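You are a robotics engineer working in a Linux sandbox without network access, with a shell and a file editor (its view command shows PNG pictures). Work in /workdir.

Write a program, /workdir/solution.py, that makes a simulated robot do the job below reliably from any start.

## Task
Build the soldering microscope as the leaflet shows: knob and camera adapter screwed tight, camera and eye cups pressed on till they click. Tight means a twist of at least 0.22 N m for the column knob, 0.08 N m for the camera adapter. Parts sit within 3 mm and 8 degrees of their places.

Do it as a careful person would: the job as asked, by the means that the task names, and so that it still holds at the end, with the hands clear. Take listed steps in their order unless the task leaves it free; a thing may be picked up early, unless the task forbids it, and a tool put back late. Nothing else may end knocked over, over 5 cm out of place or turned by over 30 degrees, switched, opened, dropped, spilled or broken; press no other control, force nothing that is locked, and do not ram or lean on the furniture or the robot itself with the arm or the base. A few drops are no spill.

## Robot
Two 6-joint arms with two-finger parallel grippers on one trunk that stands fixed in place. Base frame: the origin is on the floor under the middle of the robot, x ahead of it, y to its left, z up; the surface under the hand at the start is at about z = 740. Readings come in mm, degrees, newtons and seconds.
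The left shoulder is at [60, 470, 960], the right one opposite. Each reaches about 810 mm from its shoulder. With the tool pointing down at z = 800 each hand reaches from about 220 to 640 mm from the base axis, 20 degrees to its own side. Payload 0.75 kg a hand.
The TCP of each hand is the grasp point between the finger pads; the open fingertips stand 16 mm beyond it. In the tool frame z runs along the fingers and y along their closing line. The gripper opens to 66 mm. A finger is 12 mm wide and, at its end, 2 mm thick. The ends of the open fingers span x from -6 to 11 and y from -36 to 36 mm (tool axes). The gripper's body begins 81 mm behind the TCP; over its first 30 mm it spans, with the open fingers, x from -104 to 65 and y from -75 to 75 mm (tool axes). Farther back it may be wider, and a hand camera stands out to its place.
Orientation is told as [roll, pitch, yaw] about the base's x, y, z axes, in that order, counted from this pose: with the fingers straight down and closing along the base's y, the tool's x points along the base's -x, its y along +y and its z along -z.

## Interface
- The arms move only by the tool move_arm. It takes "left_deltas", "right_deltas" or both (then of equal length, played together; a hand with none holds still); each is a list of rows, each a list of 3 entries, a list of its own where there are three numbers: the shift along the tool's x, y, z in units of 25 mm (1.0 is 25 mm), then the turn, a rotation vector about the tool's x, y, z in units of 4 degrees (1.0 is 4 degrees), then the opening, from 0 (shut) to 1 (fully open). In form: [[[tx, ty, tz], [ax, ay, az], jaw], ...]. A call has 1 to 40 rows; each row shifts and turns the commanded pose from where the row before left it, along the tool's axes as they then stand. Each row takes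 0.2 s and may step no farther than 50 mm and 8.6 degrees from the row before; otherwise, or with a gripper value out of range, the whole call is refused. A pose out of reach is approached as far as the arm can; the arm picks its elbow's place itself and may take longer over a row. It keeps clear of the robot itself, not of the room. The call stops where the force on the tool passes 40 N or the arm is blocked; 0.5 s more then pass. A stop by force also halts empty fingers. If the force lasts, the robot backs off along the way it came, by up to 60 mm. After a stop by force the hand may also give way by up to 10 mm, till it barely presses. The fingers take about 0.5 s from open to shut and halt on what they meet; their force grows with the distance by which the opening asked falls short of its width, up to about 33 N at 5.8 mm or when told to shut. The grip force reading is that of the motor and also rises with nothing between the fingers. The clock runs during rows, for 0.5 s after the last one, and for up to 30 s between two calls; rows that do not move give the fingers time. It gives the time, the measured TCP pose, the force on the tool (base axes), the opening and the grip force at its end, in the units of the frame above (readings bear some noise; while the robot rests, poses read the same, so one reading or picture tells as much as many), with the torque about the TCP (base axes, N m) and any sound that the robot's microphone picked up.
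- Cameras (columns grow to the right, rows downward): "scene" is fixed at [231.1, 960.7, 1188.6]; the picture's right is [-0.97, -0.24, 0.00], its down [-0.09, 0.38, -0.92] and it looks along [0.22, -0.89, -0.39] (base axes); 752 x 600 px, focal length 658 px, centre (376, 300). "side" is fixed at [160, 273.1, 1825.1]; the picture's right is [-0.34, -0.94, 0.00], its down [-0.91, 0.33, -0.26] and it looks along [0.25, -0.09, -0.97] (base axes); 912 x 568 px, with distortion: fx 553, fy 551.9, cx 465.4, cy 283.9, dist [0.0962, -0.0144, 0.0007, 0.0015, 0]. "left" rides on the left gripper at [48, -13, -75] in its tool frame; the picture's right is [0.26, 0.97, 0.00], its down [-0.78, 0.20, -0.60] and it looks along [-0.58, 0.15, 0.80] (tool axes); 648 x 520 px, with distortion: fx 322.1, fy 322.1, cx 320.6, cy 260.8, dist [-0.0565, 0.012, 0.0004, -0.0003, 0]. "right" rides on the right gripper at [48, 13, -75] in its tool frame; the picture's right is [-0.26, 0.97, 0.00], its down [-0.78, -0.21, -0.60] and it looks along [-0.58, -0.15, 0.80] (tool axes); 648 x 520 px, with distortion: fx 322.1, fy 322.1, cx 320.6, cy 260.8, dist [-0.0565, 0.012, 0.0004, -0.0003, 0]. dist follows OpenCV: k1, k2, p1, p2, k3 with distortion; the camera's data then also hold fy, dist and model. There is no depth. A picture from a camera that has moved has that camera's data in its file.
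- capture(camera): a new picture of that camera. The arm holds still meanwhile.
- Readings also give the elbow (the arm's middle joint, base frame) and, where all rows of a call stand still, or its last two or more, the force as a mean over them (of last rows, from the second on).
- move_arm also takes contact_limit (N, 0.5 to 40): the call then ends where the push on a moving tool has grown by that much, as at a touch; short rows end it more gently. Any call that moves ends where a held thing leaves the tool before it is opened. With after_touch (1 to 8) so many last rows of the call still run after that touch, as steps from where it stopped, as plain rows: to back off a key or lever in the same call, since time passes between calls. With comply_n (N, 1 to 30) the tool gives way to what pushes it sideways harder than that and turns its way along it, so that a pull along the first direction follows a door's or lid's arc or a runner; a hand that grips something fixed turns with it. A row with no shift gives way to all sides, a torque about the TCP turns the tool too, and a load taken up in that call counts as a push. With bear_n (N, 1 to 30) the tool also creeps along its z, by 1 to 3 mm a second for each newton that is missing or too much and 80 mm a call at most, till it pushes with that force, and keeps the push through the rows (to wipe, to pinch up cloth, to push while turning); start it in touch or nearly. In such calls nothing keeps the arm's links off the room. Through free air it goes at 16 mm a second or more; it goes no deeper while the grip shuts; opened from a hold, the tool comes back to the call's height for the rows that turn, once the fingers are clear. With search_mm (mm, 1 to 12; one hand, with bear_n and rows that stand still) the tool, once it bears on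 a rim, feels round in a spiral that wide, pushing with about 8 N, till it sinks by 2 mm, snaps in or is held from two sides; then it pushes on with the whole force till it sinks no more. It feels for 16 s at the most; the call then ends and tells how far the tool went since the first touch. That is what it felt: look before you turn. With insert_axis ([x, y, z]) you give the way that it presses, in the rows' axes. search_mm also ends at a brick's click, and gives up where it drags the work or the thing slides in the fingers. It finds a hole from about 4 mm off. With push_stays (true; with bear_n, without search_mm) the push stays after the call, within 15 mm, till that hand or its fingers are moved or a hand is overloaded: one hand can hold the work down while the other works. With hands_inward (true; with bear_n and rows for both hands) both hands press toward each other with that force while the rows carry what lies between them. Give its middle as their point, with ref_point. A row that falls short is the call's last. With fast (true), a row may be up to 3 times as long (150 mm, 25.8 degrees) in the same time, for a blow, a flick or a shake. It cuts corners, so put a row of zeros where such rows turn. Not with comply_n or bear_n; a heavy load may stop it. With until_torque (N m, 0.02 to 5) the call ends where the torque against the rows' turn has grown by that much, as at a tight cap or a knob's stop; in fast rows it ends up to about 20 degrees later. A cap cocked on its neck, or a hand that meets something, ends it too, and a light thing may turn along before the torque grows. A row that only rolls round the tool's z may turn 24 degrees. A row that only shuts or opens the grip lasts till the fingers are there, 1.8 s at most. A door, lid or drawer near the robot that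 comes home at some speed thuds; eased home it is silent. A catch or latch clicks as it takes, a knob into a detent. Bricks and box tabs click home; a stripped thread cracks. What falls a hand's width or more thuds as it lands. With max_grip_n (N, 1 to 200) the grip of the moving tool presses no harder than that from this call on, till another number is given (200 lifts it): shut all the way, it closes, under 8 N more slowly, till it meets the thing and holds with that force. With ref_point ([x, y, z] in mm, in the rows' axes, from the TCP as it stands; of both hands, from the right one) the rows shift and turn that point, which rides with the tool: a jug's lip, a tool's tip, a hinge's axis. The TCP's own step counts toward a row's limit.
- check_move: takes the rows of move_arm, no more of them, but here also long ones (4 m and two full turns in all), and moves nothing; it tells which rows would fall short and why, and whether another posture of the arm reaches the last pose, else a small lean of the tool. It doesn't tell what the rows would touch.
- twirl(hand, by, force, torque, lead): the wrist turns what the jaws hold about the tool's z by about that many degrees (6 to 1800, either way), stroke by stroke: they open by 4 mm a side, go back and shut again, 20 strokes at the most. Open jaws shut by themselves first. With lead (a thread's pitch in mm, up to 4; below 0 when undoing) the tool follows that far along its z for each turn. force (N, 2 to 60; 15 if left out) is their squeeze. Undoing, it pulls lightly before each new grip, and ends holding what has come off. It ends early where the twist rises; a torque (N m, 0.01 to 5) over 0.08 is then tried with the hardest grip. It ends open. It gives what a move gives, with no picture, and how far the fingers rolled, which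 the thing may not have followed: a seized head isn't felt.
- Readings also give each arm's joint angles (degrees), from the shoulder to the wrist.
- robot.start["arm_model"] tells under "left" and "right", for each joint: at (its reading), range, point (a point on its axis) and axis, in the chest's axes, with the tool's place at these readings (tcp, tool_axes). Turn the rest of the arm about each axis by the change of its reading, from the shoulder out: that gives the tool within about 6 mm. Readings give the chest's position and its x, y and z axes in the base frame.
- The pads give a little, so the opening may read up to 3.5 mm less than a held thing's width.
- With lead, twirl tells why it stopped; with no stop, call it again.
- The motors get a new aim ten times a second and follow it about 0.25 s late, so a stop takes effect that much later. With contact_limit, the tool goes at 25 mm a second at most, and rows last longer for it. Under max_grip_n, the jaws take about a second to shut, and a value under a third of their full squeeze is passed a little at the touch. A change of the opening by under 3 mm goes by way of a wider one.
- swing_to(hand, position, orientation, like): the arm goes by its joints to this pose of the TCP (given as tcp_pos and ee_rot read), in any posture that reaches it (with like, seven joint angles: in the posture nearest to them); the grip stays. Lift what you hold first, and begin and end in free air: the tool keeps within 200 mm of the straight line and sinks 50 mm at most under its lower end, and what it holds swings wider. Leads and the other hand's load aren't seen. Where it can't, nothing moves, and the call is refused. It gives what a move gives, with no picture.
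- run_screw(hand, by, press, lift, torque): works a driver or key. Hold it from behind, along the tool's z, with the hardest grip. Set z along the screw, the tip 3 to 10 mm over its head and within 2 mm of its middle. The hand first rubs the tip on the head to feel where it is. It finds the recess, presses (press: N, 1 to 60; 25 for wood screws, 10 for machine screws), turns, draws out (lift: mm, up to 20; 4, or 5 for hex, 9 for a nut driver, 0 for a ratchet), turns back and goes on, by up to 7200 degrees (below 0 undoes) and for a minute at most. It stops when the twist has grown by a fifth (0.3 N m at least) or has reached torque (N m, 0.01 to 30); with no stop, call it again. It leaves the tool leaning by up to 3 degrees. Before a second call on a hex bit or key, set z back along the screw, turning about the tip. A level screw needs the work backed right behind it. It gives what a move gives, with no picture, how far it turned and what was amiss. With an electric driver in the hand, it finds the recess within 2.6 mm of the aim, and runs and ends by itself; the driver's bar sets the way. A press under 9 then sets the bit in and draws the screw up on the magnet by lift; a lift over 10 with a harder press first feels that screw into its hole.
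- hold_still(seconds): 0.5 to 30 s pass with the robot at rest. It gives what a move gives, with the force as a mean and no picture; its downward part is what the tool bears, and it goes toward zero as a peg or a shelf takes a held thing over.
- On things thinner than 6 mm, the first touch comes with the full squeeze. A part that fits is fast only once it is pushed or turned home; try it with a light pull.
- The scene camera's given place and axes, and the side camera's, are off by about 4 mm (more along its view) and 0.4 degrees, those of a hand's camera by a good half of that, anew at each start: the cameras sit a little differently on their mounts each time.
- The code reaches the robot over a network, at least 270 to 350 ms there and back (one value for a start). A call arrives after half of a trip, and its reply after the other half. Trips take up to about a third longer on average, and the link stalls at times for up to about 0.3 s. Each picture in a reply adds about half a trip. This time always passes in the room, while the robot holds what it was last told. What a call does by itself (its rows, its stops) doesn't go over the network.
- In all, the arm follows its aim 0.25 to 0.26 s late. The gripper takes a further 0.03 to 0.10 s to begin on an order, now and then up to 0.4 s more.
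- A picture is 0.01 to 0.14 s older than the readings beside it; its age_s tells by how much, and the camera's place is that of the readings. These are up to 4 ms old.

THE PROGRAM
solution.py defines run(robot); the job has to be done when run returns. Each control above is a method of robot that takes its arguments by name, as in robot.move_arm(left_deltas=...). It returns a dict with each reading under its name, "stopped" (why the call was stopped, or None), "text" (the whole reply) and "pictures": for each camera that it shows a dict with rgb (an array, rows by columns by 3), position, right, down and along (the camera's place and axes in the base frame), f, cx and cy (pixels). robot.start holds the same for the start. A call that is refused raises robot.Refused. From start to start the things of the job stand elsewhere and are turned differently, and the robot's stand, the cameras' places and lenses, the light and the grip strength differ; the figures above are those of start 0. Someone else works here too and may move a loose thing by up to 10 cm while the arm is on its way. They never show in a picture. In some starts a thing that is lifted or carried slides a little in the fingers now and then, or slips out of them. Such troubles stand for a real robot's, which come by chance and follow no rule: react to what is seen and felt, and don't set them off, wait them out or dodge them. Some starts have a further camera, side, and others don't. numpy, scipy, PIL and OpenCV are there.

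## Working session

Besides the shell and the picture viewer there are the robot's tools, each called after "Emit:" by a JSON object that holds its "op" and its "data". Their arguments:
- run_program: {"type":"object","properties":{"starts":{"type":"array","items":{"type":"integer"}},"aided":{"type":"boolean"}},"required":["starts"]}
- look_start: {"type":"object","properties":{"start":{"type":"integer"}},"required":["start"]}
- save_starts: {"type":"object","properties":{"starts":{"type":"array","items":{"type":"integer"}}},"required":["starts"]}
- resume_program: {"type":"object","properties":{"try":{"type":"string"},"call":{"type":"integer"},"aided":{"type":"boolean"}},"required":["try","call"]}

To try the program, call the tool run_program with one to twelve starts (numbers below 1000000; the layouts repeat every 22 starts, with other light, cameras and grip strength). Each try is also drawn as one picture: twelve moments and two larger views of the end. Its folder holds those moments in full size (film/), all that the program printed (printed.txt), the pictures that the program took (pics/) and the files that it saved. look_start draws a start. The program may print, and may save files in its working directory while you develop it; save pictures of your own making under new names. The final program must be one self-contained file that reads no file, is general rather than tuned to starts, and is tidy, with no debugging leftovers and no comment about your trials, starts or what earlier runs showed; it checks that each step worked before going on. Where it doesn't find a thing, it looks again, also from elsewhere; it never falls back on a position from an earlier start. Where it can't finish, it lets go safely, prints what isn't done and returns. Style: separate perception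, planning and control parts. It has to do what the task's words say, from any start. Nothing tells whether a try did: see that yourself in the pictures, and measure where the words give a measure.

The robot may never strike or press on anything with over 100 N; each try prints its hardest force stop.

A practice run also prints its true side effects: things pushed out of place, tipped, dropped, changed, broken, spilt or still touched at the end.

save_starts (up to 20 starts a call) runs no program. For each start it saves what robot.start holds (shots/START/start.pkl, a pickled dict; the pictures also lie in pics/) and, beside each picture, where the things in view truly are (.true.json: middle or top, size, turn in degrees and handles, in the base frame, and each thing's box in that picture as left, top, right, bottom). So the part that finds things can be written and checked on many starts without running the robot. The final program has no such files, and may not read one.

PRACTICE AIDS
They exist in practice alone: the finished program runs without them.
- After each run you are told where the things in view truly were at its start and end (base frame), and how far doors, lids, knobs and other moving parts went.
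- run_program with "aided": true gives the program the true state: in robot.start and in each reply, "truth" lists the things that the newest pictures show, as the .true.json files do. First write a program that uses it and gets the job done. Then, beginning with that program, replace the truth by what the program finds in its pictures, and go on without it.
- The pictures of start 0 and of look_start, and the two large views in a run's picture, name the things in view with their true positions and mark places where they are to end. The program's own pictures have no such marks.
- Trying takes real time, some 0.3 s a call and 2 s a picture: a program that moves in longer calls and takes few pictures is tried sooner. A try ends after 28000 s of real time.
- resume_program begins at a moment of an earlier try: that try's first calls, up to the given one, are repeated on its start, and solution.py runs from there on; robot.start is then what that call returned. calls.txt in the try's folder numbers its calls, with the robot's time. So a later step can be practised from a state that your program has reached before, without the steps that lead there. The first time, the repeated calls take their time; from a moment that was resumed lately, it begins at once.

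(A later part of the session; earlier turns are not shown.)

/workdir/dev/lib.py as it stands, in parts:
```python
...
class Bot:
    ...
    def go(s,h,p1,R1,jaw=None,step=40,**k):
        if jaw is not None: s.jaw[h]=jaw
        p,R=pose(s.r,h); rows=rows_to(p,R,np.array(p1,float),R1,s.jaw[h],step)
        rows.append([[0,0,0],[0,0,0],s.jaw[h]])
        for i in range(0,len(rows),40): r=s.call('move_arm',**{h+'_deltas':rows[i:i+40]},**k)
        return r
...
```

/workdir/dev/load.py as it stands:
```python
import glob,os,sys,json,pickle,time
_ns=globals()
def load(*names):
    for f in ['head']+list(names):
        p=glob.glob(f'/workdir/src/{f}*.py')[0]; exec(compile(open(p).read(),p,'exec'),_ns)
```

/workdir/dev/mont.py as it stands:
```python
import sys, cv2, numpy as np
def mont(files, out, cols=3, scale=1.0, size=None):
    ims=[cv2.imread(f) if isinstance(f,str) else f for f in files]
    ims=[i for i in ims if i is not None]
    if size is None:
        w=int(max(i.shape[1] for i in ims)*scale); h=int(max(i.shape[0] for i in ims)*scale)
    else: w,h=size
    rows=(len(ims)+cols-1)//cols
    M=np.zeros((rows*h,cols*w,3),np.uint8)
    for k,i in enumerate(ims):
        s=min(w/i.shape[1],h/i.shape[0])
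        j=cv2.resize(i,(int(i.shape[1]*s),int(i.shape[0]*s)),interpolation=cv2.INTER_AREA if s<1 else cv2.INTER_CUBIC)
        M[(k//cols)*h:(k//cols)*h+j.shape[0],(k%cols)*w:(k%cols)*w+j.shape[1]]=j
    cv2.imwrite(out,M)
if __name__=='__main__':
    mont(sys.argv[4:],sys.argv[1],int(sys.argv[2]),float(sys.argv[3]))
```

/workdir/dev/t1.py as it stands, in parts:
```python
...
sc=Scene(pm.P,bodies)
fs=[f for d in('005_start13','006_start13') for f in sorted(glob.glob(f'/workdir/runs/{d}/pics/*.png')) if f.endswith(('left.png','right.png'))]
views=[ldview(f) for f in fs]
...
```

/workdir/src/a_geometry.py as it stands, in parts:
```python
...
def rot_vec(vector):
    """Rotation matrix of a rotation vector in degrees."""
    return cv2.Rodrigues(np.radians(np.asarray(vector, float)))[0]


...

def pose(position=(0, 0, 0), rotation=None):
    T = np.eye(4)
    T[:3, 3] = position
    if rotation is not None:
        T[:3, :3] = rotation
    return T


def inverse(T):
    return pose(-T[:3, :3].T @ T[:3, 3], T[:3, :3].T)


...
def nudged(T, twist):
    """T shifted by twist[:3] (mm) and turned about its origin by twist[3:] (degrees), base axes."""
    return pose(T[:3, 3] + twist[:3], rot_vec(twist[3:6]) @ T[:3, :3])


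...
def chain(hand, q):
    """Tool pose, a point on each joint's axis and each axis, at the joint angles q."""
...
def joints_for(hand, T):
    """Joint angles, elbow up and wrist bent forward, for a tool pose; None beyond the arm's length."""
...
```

```bash
cd /workdir; cat runs/007_start13/out.txt | grep -v '^step'; python3 - <<'E'
import cv2,sys,glob
sys.path.insert(0,'dev')
from mont import mont
fs=sorted(glob.glob('runs/007_start13/pics/*_right.png'))[1:]; fl=sorted(glob.glob('runs/007_start13/pics/*_left.png'))[1:]
g=lambda f:(255*(cv2.imread(f)/255.)**0.6).astype('uint8')
mont([g(f) for f in [fs[0],fs[2],fs[4]]+fl[:3]]+[cv2.imread(f) for f in (fs[5],fs[7],fs[-1])],'view/a.png',3,1); print(fs,fl)
E
```

```text
err [ 0.  -2.3  2.6] [ 0.13 -0.41  0.18 -2.1   0.12  1.1 ]
zero [array([-0.2, -0.1, -0.4]), array([ 0. , -0.1,  0.1]), array([-0.1,  0. , -0.2])]
    [-0.1 -0.1 -1.3] [-0.5 -0.4 -2.4] [-0.6 -0.3 -3.3] [-0.5  0.1 -4.1] [ 0.2  0.3 -4.8] [ 1.   0.7 -4.8] F [-6.6, -3.0, 0.1]
    [0.2 0.2 0.1] [0.2 0.1 0.1] [0.5 0.2 0.2] [0.5 0.1 0.1] [-0.6 -0.6 -2.4] [-0.9 -0.8 -2.8] F [3.9, 1.0, 0.0]
    [ 0.  -0.2 -0.1] [-0.5 -0.3 -0.1] [-1.   0.7  0.2] [-1.2  1.8  0. ] [-1.6  2.3  0. ] [-2.5  2.8  0.2] F [-3.7, -2.8, -1.2]
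    [-0.1  0.3  0.1] [-0.1  0.4  0.2] [0.1 0.8 0. ] [0. 1. 0.] [0.  1.1 0. ] [-0.4  0.3 -1. ] F [5.0, 2.6, 0.3]
    [ 0.  -0.1 -0.1] [-0.2 -0.3 -0.2] [-0.8 -0.7 -0.5] [-1.1 -1.5 -0.5] [-1.4 -1.7 -0.6] [-1.5 -1.9 -0.5] F [1.5, 1.1, -2.2]
    [0.1 0.  0.2] [0.5 0.2 0.5] [0.9 0.3 0.9] [1.1 0.3 1. ] [1.6 0.6 1.5] [1.8 0.6 1.7] F [2.0, 2.5, -0.1]
big [10, 0, 0] [ 7.4 -1.6  2.9] [0.5 0.1 0.1] [-6.5, -2.4, 0.5]
big [-10, 0, 0] [-4.9 -2.8 -8.7] [-0.4  0.1  0.2] [7.0, 2.9, -1.6]
big [0, 10, 0] [-3.1  9.6  3.5] [0.2 0.1 0.4] [-1.7, -2.2, -0.1]
big [0, -10, 0] [ 0.6 -4.8 -3.2] [-0.1 -0.5 -0.1] [6.7, 3.3, -1.1]
big [0, 0, 10] [-3.2 -2.   3.7] [0.3 0.2 0.8] [1.7, 0.9, -2.6]
big [0, 0, -10] [3.9 2.2 2.8] [-0.1 -0.2 -0.3] [2.8, 1.1, 0.5]
jaw 1 66.1 0.0 57
jaw 0.7 45.9 0.0 59
jaw 0.4 26.1 0.1 61
jaw 0.15 9.9 0.0 63
jaw 0 0.1 25.4 65
view 0 69
view -45 71
view -90 73
view 45 75
leaf 0.92 0.17 180 0.9729003952892644 None
leaf 0.8 0.17 220 0.85142636906499 None
leaf 0.85 0.45 150 0.9868130470108186 None
leaf 0.85 0.72 180 0.9974346123009631 None
['runs/007_start13/pics/070_right.png', 'runs/007_start13/pics/072_right.png', 'runs/007_start13/pics/075_right.png', 'runs/007_start13/pics/077_right.png', 'runs/007_start13/pics/079_right.png', 'runs/007_start13/pics/098_right.png', 'runs/007_start13/pics/101_right.png', 'runs/007_start13/pics/103_right.png', 'runs/007_start13/pics/106_right.png'] ['runs/007_start13/pics/085_left.png', 'runs/007_start13/pics/087_left.png', 'runs/007_start13/pics/090_left.png', 'runs/007_start13/pics/093_left.png']
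```

View /workdir/view/a.png

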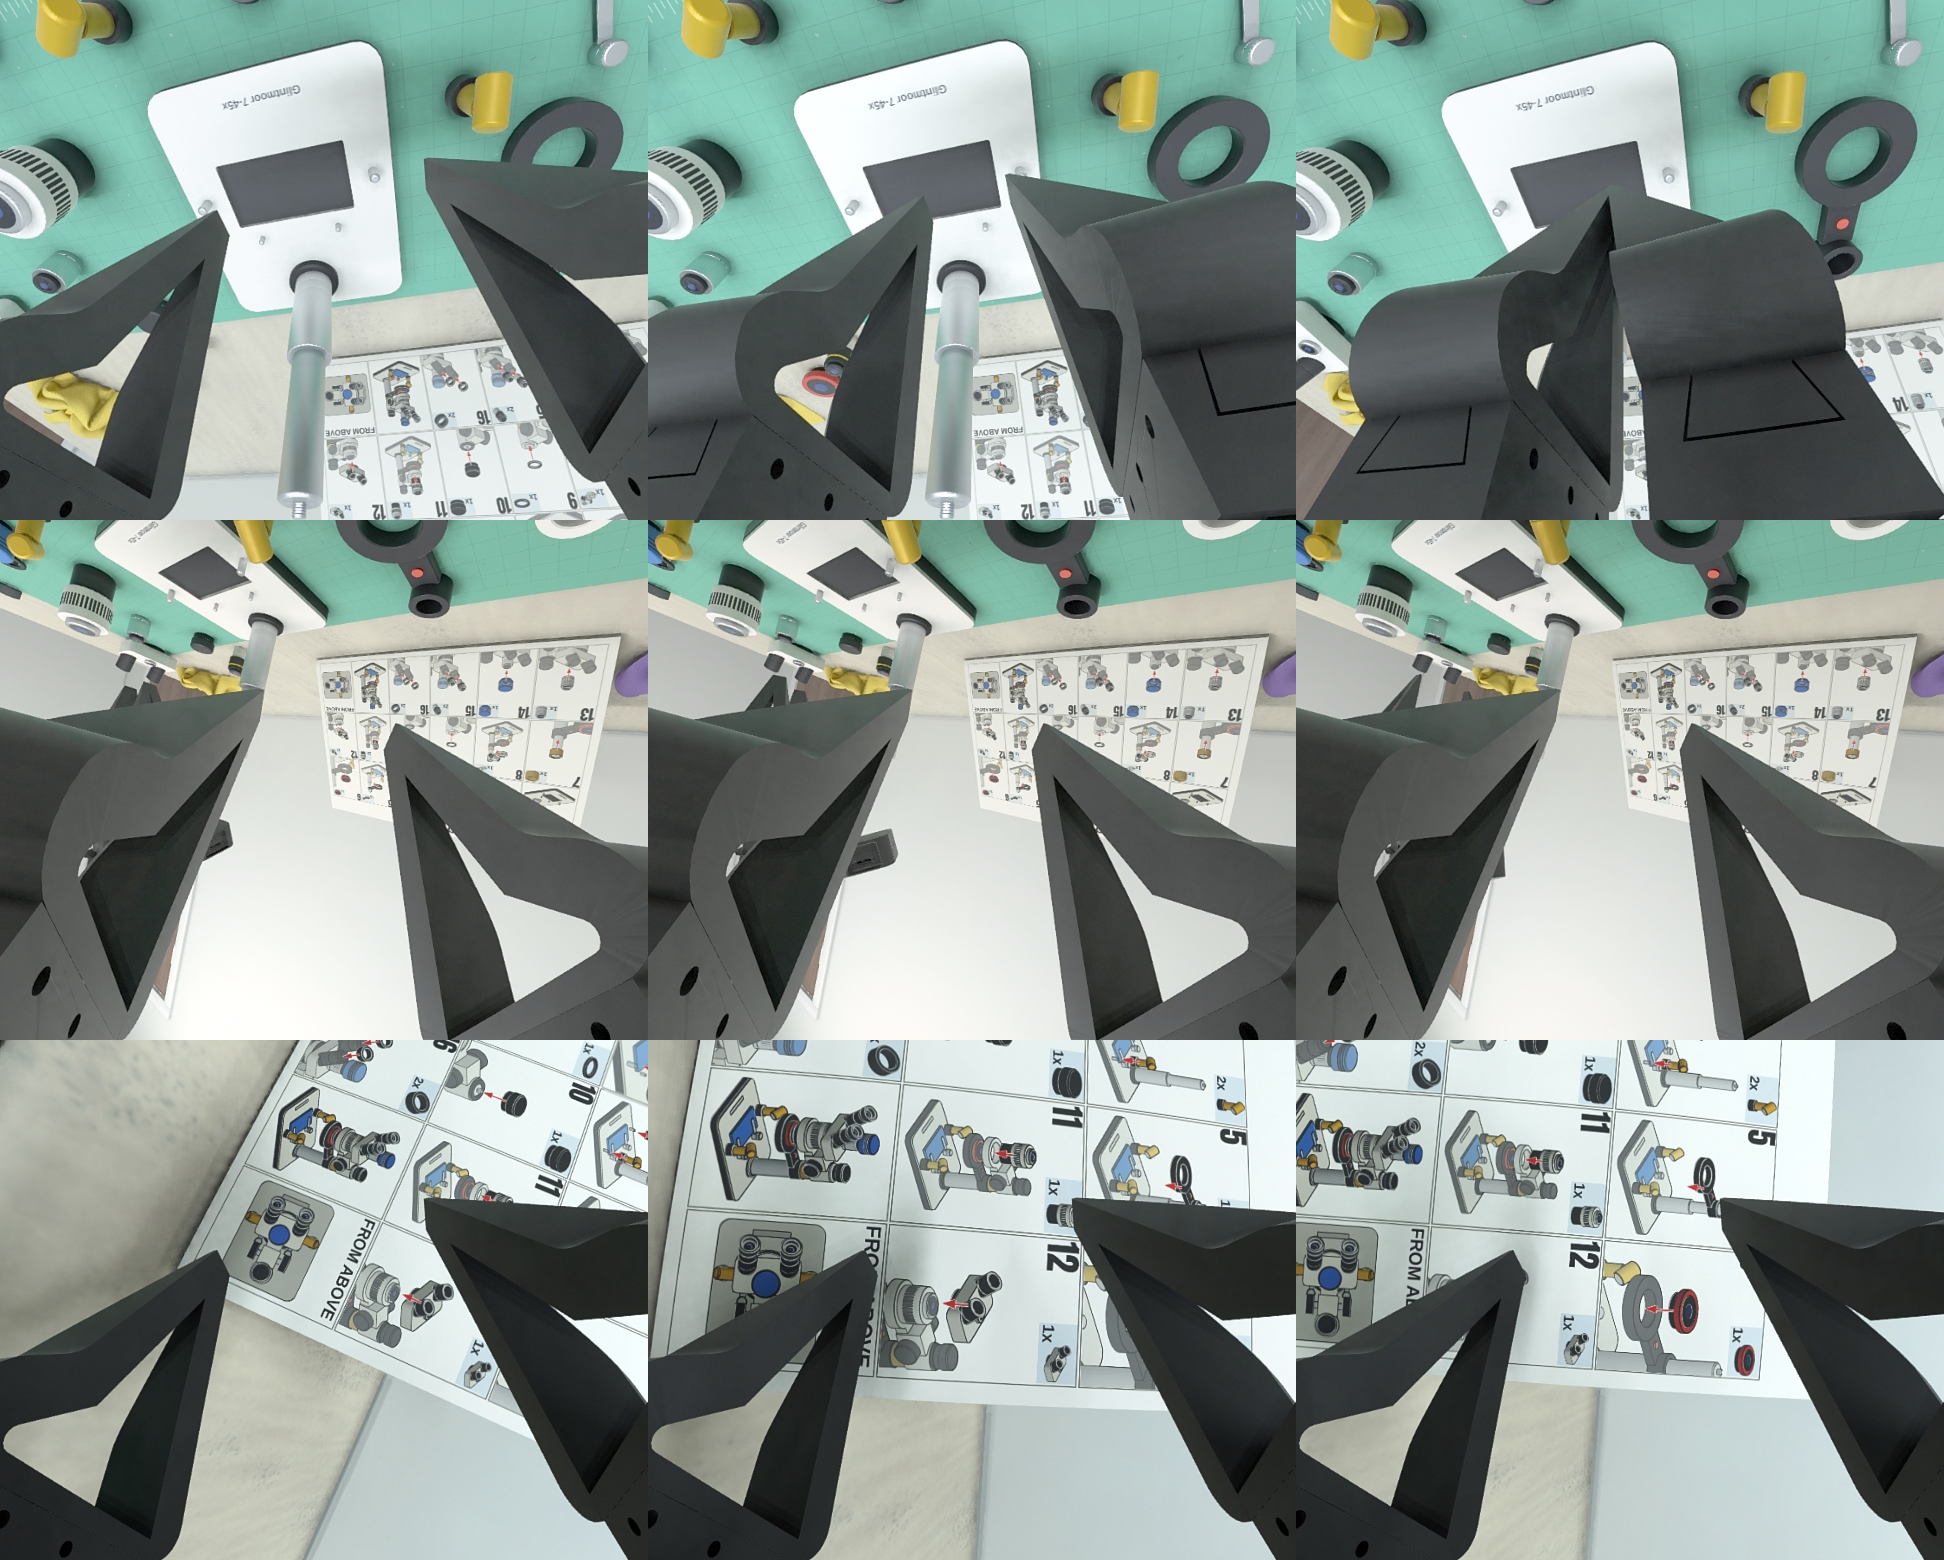

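```bash
cd /workdir; cat > dev/t4.py <<'E'
from ba import *
np.set_printoptions(precision=2,suppress=True,linewidth=200)
def rd(r,h): return pose(*lib.pose(r,h))
def replay(log,start,h):
    T=rd(start,h); out=[]
    for i,(n,k,r,p,st) in enumerate(log):
        if n=='move_arm' and h+'_deltas' in k:
            for t,a,j in k[h+'_deltas']: T=T@pose(np.array(t)*25,rot_vec(np.array(a)*4))
            out.append((i,T.copy(),rd(r,h),r,len(k[h+'_deltas'])))
    return out
if __name__=='__main__':
  log=pickle.load(open('/workdir/runs/007_start13/log.pkl','rb')); S=pickle.load(open('/workdir/shots/13/start.pkl','rb'))
  prev=None
  for i,C,M,r,n in replay(log,S,'right')[:54]:
    qc,qm=joints_for('right',C),joints_for('right',M)
    if prev is not None and (i>40 or i%2==0): print(i,n,'dq',qm-prev,'cmd-meas',qc-qm,r['right_wrist_force'])
    prev=qm
E
cd dev; python3 t4.py; cd ..; python3 - <<'E'
import cv2,sys
sys.path.insert(0,'dev')
from mont import mont
def c(f,x0,y0,x1,y1,z): return cv2.resize(cv2.rotate(cv2.imread('runs/007_start13/pics/'+f)[y0:y1,x0:x1],cv2.ROTATE_90_COUNTERCLOCKWISE),None,fx=z,fy=z,interpolation=cv2.INTER_LANCZOS4)
mont([c('098_right.png',215,130,355,270,4),c('103_right.png',55,30,245,170,4),c('103_right.png',220,180,380,340,4)],'view/a.png',3,size=(560,640))
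E
```

```text
2 17 dq [ 49.23  23.34   9.56  -3.52 -64.21   1.46] cmd-meas [ 0.05  0.14  0.45 -0.52 -0.26  0.24] [1.0, 0.2, 2.4]
4 1 dq [-0.01  0.02 -0.09  0.02  0.17 -0.03] cmd-meas [ 0.06  0.13  0.44 -0.54 -0.35  0.26] [1.3, -0.1, 2.2]
6 1 dq [-0.    0.11  0.04 -0.   -0.06 -0.  ] cmd-meas [ 0.04  0.17  0.1  -0.7  -0.15  0.38] [-1.6, -0.8, 2.0]
8 1 dq [ 0.02  0.1  -0.02 -0.02  0.02  0.03] cmd-meas [-0.12  0.31 -0.42 -0.39 -0.07 -0.09] [-3.5, -2.2, 0.8]
10 1 dq [-0.02  0.21 -0.25  0.03  0.14 -0.04] cmd-meas [-0.21  0.26 -0.57 -0.48 -0.08 -0.1 ] [-6.4, -3.2, 0.2]
12 1 dq [-0.02  0.    0.01  0.12 -0.12 -0.2 ] cmd-meas [-0.19  0.1  -0.32 -0.61 -0.06  0.11] [-1.2, -0.4, 0.6]
14 1 dq [-0.01  0.05 -0.1   0.01  0.05 -0.02] cmd-meas [-0.08 -0.25  0.28 -0.64 -0.31  0.16] [2.2, 1.3, 1.0]
16 1 dq [-0.01  0.04  0.37 -0.01 -0.21 -0.  ] cmd-meas [ 0.04 -0.59  0.39 -0.69 -0.27  0.39] [3.9, 2.5, 0.5]
18 1 dq [ 0.    0.03 -0.06 -0.11  0.14  0.17] cmd-meas [ 0.19 -0.66  0.44 -0.64 -0.35  0.3 ] [4.4, 2.2, -0.2]
20 1 dq [ 0.14 -0.02 -0.03 -0.15  0.06  0.25] cmd-meas [ 0.26 -0.39  0.06 -0.71 -0.23  0.41] [-0.9, -1.4, -1.1]
22 1 dq [ 0.08 -0.02  0.03 -0.09 -0.01  0.14] cmd-meas [ 0.26 -0.28 -0.17 -0.71 -0.12  0.41] [-2.1, -1.5, -0.2]
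24 1 dq [ 0.01  0.   -0.02  0.1   0.02 -0.15] cmd-meas [ 0.11 -0.2  -0.19 -0.56 -0.28  0.16] [-0.4, -0.9, -1.1]
26 1 dq [ 0.03  0.08 -0.09 -0.03  0.01  0.06] cmd-meas [-0.13 -0.42  0.11 -0.37 -0.27 -0.28] [2.9, 1.9, 0.6]
28 1 dq [-0.04  0.01 -0.01  0.26 -0.   -0.42] cmd-meas [-0.29 -0.59  0.39 -0.63 -0.38  0.14] [3.6, 3.5, 0.9]
30 1 dq [-0.01 -0.    0.02  0.01 -0.02 -0.02] cmd-meas [-0.35 -0.74  0.24 -0.44 -0.18 -0.16] [4.0, 3.3, -1.1]
32 1 dq [-0.01 -0.03  0.03  0.02  0.2  -0.03] cmd-meas [-0.34 -0.84 -0.03 -0.44 -0.02 -0.15] [1.1, 2.6, -1.5]
34 1 dq [-0.   -0.02  0.01  0.01  0.11 -0.01] cmd-meas [-0.26 -0.93 -0.18 -0.52 -0.06 -0.02] [-0.3, 1.0, -1.8]
36 1 dq [-0.01 -0.   -0.04  0.01  0.04 -0.01] cmd-meas [-0.24 -0.93 -0.09 -0.55 -0.26  0.03] [0.2, 1.7, -1.7]
38 1 dq [-0.01 -0.03  0.05  0.   -0.22 -0.01] cmd-meas [-0.22 -0.75  0.06 -0.58 -0.29  0.07] [4.1, 2.1, -0.4]
40 1 dq [ 0.   -0.01 -0.01 -0.01 -0.18  0.01] cmd-meas [-0.22 -0.57  0.18 -0.6  -0.29  0.09] [3.3, 2.2, 0.4]
41 1 dq [-0.01 -0.02  0.03  0.01 -0.11 -0.02] cmd-meas [-0.2  -0.47  0.22 -0.62 -0.34  0.12] [2.0, 2.5, -0.1]
42 1 dq [-0.55  0.7  -1.7   0.35  0.78 -0.69] cmd-meas [-0.25  0.36 -0.66 -0.23 -0.09 -0.33] [-6.0, -3.4, -0.4]
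43 5 dq [-0.06  0.08 -0.15  0.26  0.07 -0.28] cmd-meas [-0.18  0.28 -0.5  -0.5  -0.17 -0.06] [-6.5, -2.4, 0.5]
44 1 dq [ 0.08 -0.01  1.51 -0.55 -0.7   0.71] cmd-meas [ 0.33 -1.24  0.56 -0.68 -0.49  0.37] [7.6, 4.3, -1.3]
45 5 dq [ 0.03 -0.1   0.17 -0.05 -0.17  0.07] cmd-meas [ 0.3  -1.14  0.39 -0.63 -0.32  0.3 ] [7.0, 2.9, -1.6]
46 1 dq [ 1.2  -0.02 -0.62 -1.04  0.48  1.71] cmd-meas [ 0.21 -0.28 -0.39 -0.77 -0.19  0.5 ] [-3.5, -2.7, -1.3]
47 5 dq [-0.   -0.03  0.   -0.01 -0.08  0.01] cmd-meas [ 0.21 -0.25 -0.4  -0.76 -0.11  0.49] [-1.7, -2.2, -0.1]
48 1 dq [-0.59  0.01  0.57  0.72 -0.41 -1.18] cmd-meas [-0.31 -1.11  0.43 -0.3  -0.31 -0.24] [7.0, 4.8, -1.2]
49 5 dq [-0.09 -0.05  0.1   0.29 -0.06 -0.33] cmd-meas [-0.21 -1.06  0.33 -0.59 -0.25  0.09] [6.7, 3.3, -1.1]
50 1 dq [ 0.   -0.67  0.02 -0.03  1.46  0.08] cmd-meas [-0.2  -1.19 -0.45 -0.46 -0.14 -0.11] [1.3, 0.8, -3.7]
51 5 dq [ 0.   -0.04 -0.07 -0.    0.    0.01] cmd-meas [-0.21 -1.15 -0.38 -0.45 -0.15 -0.11] [1.7, 0.9, -2.6]
52 1 dq [ 0.    0.07 -0.13 -0.07 -1.34  0.09] cmd-meas [-0.22 -0.39  0.47 -0.49 -0.36 -0.08] [2.5, 2.4, 1.3]
53 5 dq [-0.02 -0.01  0.08  0.01 -0.07 -0.02] cmd-meas [-0.2  -0.39  0.4  -0.51 -0.29 -0.06] [2.8, 1.1, 0.5]
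54 11 dq [ 21.47  12.96 -32.03   1.44  53.95  48.46] cmd-meas [ 0.02  0.09  0.05  0.2  -0.5   0.34] [-6.4, -7.0, -2.0]
```

View /workdir/view/a.png

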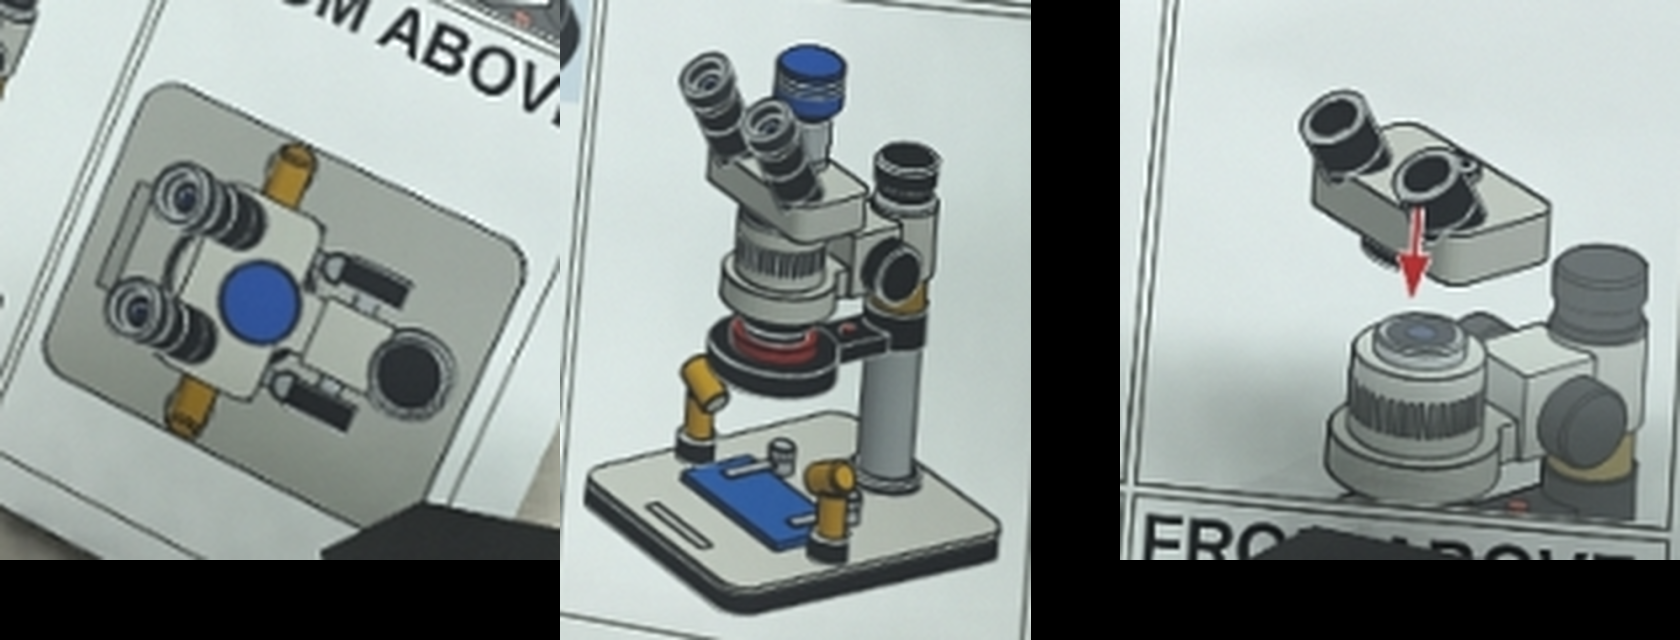

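```bash
cd /workdir
cat > dev/t5.py <<'E'
from t4 import *
from scipy.optimize import least_squares
for run,st in (('006_start13',13),('007_start13',13),('006_start35',None)):
    log=pickle.load(open(f'/workdir/runs/{run}/log.pkl','rb')); h='right'
    if st: S=pickle.load(open(f'/workdir/shots/{st}/start.pkl','rb'))
    else: S=log[0][4]
    rp=replay(log,S,h); T0=rd(S,h); D=[]; prev=joints_for(h,T0)
    for i,C,M,r,n in rp:
        qm=joints_for(h,M); T,pts,ax=chain(h,qm)
        if 'reach' in r['text'] : print('short',i); break
        tq=lambda P,js:np.array([np.cross(P-pts[j],-UP)@ax[j]/1000 if j in js else 0 for j in range(6)])
        tau=9.81*(1.0*tq(pts[2],[1])+0.6*tq(pts[3],[1,2])+0.7*tq(pts[3]+T[:3,2]*80,[1,2,3,4]))
        J=np.array([np.r_[np.cross(a,T[:3,3]-p)/1000,a] for p,a in zip(pts,ax)]).T
        D.append((inverse(T0)@C,qm,qm-prev,tau,J.T@np.r_[r[h+'_wrist_force'],r[h+'_wrist_torque']],J)); prev=qm
    dq=np.array([d[2] for d in D]); tau=np.array([d[3] for d in D]); tr=np.array([d[4] for d in D]); sg=np.sign(dq); m=np.abs(dq)>1.0
    def E(x): return np.array([joints_for(h,nudged(T0,x[:6])@d[0])-d[1] for d in D])
    def f(x):
        e=E(x); return np.r_[(((e-x[12:18]*tau)*x[6:12]+tr)/[1,1,1,.5,.3,.1]).ravel(),x[12:18]*.1]
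    x=least_squares(f,np.r_[np.zeros(6),np.ones(6),np.zeros(6)],loss='soft_l1',f_scale=.3).x; e=E(x)
    print(run,'init',x[:6],'K Nm/deg',x[6:12],'sag deg/Nm',x[12:18],'res',f(x)[:-6].reshape(-1,6).std(0))
    for j in range(6):
        k=m[:,j]; A=np.c_[sg[k,j],sg[k,j]*np.abs(tau[k,j]),tau[k,j],np.ones(k.sum())]; w=np.ones(k.sum())
        for it in range(8):
            c=np.linalg.lstsq(A*w[:,None],e[k,j]*w,rcond=1e-6)[0]; rr=e[k,j]-A@c; w=1/np.sqrt(1+(rr/.05)**2)
        print('  J',j+1,k.sum(),'d0,d1,sag,c',c.round(3),'med res %.3f'%np.median(np.abs(rr)),'tau',tau[:,j].min().round(1),tau[:,j].max().round(1))
E
cd dev; python3 t5.py
```

```text
006_start13 init [  18.43   12.69 -144.37   -8.43   20.82    0.54] K Nm/deg [-0.01  0.01  2.7   0.    0.21 -0.  ] sag deg/Nm [-0.    5.85 -0.05  0.01 -5.53  0.  ] res [0.45 0.51 0.67 0.32 3.57 0.64]
  J 1 39 d0,d1,sag,c [-0.45  0.    0.    1.29] med res 0.966 tau 0.0 0.0
  J 2 42 d0,d1,sag,c [-2.25  0.3   0.25 19.73] med res 1.523 tau 1.7 10.5
  J 3 42 d0,d1,sag,c [ 0.33  0.04 -0.01 -0.16] med res 0.136 tau 2.4 4.3
  J 4 34 d0,d1,sag,c [ -1.76 -21.63   7.06  -4.37] med res 7.593 tau -0.3 0.4
  J 5 38 d0,d1,sag,c [-0.43  2.13 -0.23 -0.47] med res 0.668 tau -0.3 0.4
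  J 6 39 d0,d1,sag,c [-1.19  0.    0.    3.59] med res 6.396 tau 0.0 0.0
007_start13 init [-0.55  0.27  7.24  0.96 -0.42 -0.16] K Nm/deg [ 0.93  0.47  3.2  -0.03  0.09  0.04] sag deg/Nm [-0.   -0.08 -0.1   0.1  -6.48  0.  ] res [0.35 0.73 0.53 0.17 2.66 0.29]
  J 1 9 d0,d1,sag,c [0.17 0.   0.   0.1 ] med res 0.084 tau 0.0 0.0
  J 2 7 d0,d1,sag,c [ 0.46  0.03 -0.2   0.33] med res 0.010 tau 5.3 11.0
  J 3 9 d0,d1,sag,c [ 3.72 -0.82 -0.18  0.23] med res 0.025 tau 3.8 4.3
  J 4 9 d0,d1,sag,c [ 0.23  0.55 -0.3   0.27] med res 0.149 tau -0.3 0.0
  J 5 9 d0,d1,sag,c [-0.01  0.36 -0.17  0.01] med res 0.021 tau -0.0 0.4
  J 6 13 d0,d1,sag,c [ 0.29  0.    0.   -0.18] med res 0.226 tau 0.0 0.0
006_start35 init [-33.41  74.45 -16.38  -0.81   2.22  11.2 ] K Nm/deg [0.   0.12 2.63 0.01 1.23 0.  ] sag deg/Nm [-0.    0.47 -0.01  0.12 -2.    0.  ] res [0.41 0.62 1.89 0.29 3.24 0.66]
  J 1 39 d0,d1,sag,c [ 0.11  0.    0.   11.33] med res 0.191 tau 0.0 0.0
  J 2 43 d0,d1,sag,c [-0.15  0.11 -0.12  2.77] med res 0.214 tau 1.7 10.5
  J 3 42 d0,d1,sag,c [ 0.51 -0.05  0.12 -0.45] med res 0.146 tau 2.4 4.3
  J 4 33 d0,d1,sag,c [-0.17 -4.7   0.4  -0.49] med res 1.245 tau -0.3 0.4
  J 5 38 d0,d1,sag,c [ 0.21 -0.97 -0.43 -0.1 ] med res 0.119 tau -0.3 0.4
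  J 6 38 d0,d1,sag,c [0.21 0.   0.   0.34] med res 1.001 tau 0.0 0.0
```

```bash
cd /workdir; cat > dev/t6.py <<'E'
from t4 import *
log=pickle.load(open(f'/workdir/runs/006_start13/log.pkl','rb')); h='right'; S=pickle.load(open(f'/workdir/shots/13/start.pkl','rb'))
rp=replay(log,S,h); pC=pM=rd(S,h); pq=joints_for(h,pM)
for i,C,M,r,n in rp[:22]:
    qm=joints_for(h,M); loc=pM@inverse(pC)@C
    print(i,n,'dq',(qm-pq).round().astype(int),'glob',joints_for(h,C)-qm,'loc',(joints_for(h,loc)-qm).round(1),[l[:150] for l in r['text'].split('\n') if not l.split(':')[0].replace(' ','_').endswith(('pos','rot','force','torque','opening','angles','elbow','position','axes','of')) and l[:2]!='t:'])
    pC,pM,pq=C,M,qm
E
cd dev; python3 t6.py
```

```text
1 23 dq [-71  -5   4   1  -3 -51] glob [ 0.75 -1.07 -0.05 -1.23 -0.06  0.65] loc [ 0.7 -1.1 -0.  -1.2 -0.1  0.7] []
5 14 dq [ 19   8  44   0 -21  -9] glob [ 0.23  0.29  0.45 -0.83 -0.25  0.31] loc [ 0.3  1.   0.4  0.5 -0.2 -0.8] []
7 11 dq [  2 -28  32  -1 -34  -1] glob [ 0.16 -0.5   0.16 -1.43  0.43  0.9 ] loc [ 0.2 -0.7 -0.2 -0.4  0.5  0.7] []
9 22 dq [ -24    7   -5   18   -3 -138] glob [-0.6  -0.13 -0.7  -1.7  -0.02  0.93] loc [-0.6  0.5 -0.7 -0.2 -0.2  0. ] []
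11 22 dq [ 39  30 -40 -14  41 139] glob [ 0.24  0.42 -0.49 -0.69  0.34  0.73] loc [ 0.9  0.2 -0.2  0.6  0.2  0.2] []
13 14 dq [  4 -32  44  -2 -54  -2] glob [ 0.11 -0.26  0.45 -1.24 -0.07  0.57] loc [-0.3 -0.7  0.9  1.  -0.4 -1.6] []
15 17 dq [ -16   25  -32    7   34 -104] glob [-0.36  0.18 -0.35 -0.7  -0.13  0.24] loc [-0.6  0.4 -0.7  0.1  0.1  0. ] []
17 21 dq [ 15  21 -36   4  27 132] glob [ 0.23  0.2  -0.37 -0.33  0.1   0.43] loc [ 0.6 -0.  -0.1  0.3  0.1  0.3] []
19 15 dq [  8 -30  51 -13 -67 -28] glob [ 0.22 -0.52  0.4  -1.17 -0.04  0.6 ] loc [-0.1 -0.8  0.7  0.4 -0.2 -1. ] []
21 22 dq [ -14    7  -13   25   17 -135] glob [-0.19  0.26 -0.51 -1.12 -0.08  0.67] loc [-0.4  0.8 -0.8 -0.4 -0.   0.6] []
23 40 dq [-22  16 -24   0  -4 263] glob [-0.41 -0.04 -0.67 -1.48 -0.2   0.93] loc [-0.4 -0.1  0.1 -0.3 -0.3  0.1] []
25 22 dq [   3   -1    4  -21    2 -138] glob [ 0.11 -1.26  0.14 -1.59 -0.06  0.74] loc [ 0.5 -1.3  0.8 -0.  -0.  -0.3] []
27 21 dq [ 10   5 -13 -19  13 130] glob [ 0.3   0.21 -0.65 -1.6   0.12  1.34] loc [ 0.1  1.4 -1.  -0.   0.1  0.7] []
29 8 dq [ 10  14 -20  28  -6  26] glob [-0.06  0.26 -0.91 -0.5  -0.01  0.16] loc [-0.2 -0.3  0.2  1.3  0.  -1. ] []
31 40 dq [   3    4  -20  -11   34 -138] glob [ 0.28  0.4  -1.02 -0.89  0.05  0.44] loc [ 0.3  0.1  0.  -0.5 -0.1  0.4] []
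32 3 dq [ 0  7 -4  0  0  0] glob [ 0.16  0.16 -0.57 -0.59 -0.24  0.25] loc [-0.1 -0.4  0.8  0.3 -0.5 -0.2] []
34 16 dq [  3  10 -19  -1   7  93] glob [ 0.13 -0.34  0.42 -0.53 -0.63  0.39] loc [-0.  -0.8  1.6  0.1 -0.7  0.2] []
36 25 dq [ -38  -46   91   -4  -13 -115] glob [-0.3  -1.14  0.33 -1.27  0.19  0.7 ] loc [-0.5 -0.8 -0.3 -1.4  1.1  0.3] []
38 10 dq [ -6 -25  29   6 -35  11] glob [-0.25 -0.77 -0.08 -2.08  0.44  1.81] loc [ 0.2  0.6 -0.2 -0.2  0.   0.7] []
40 18 dq [  -7    7   -8    1    4 -109] glob [-0.24 -0.19 -0.88 -2.3   0.38  1.74] loc [ 0.1  0.6 -0.8 -0.5  0.   0.2] []
42 30 dq [  51   66 -113  -12   66   81] glob [-0.19 -0.79  1.45 -0.76 -1.05  0.28] loc [ 0.3 -2.1  2.8  0.7 -1.8  0.6] []
44 13 dq [ -3 -22  43   9 -36  14] glob [-0.41 -1.55  0.55 -0.61 -0.4   0.54] loc [-0.2 -1.2  0.1  0.3  0.3  0.1] []
```

```bash
cd /workdir; ls; ls src dev runs; wc -l src/*.py dev/*.py
```

```text
dev
pics
runs
shots
solution.py
src
start0
view
dev:
__pycache__
ba.pkl
ba.py
geo.py
lib.py
load.py
mont.py
pm.py
t1.py
t2.py
t3.py
t4.py
t5.py
t6.py

runs:
003_start0
005_start13
006_start13
006_start35
007_start13

src:
a_geometry.py
c_vision.py
head.py
  317 src/a_geometry.py
  181 src/c_vision.py
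    6 src/head.py
  111 dev/ba.py
   25 dev/geo.py
  105 dev/lib.py
    5 dev/load.py
   16 dev/mont.py
   50 dev/pm.py
   20 dev/t1.py
   19 dev/t2.py
   20 dev/t3.py
   17 dev/t4.py
   25 dev/t5.py
    7 dev/t6.py
  924 total
```

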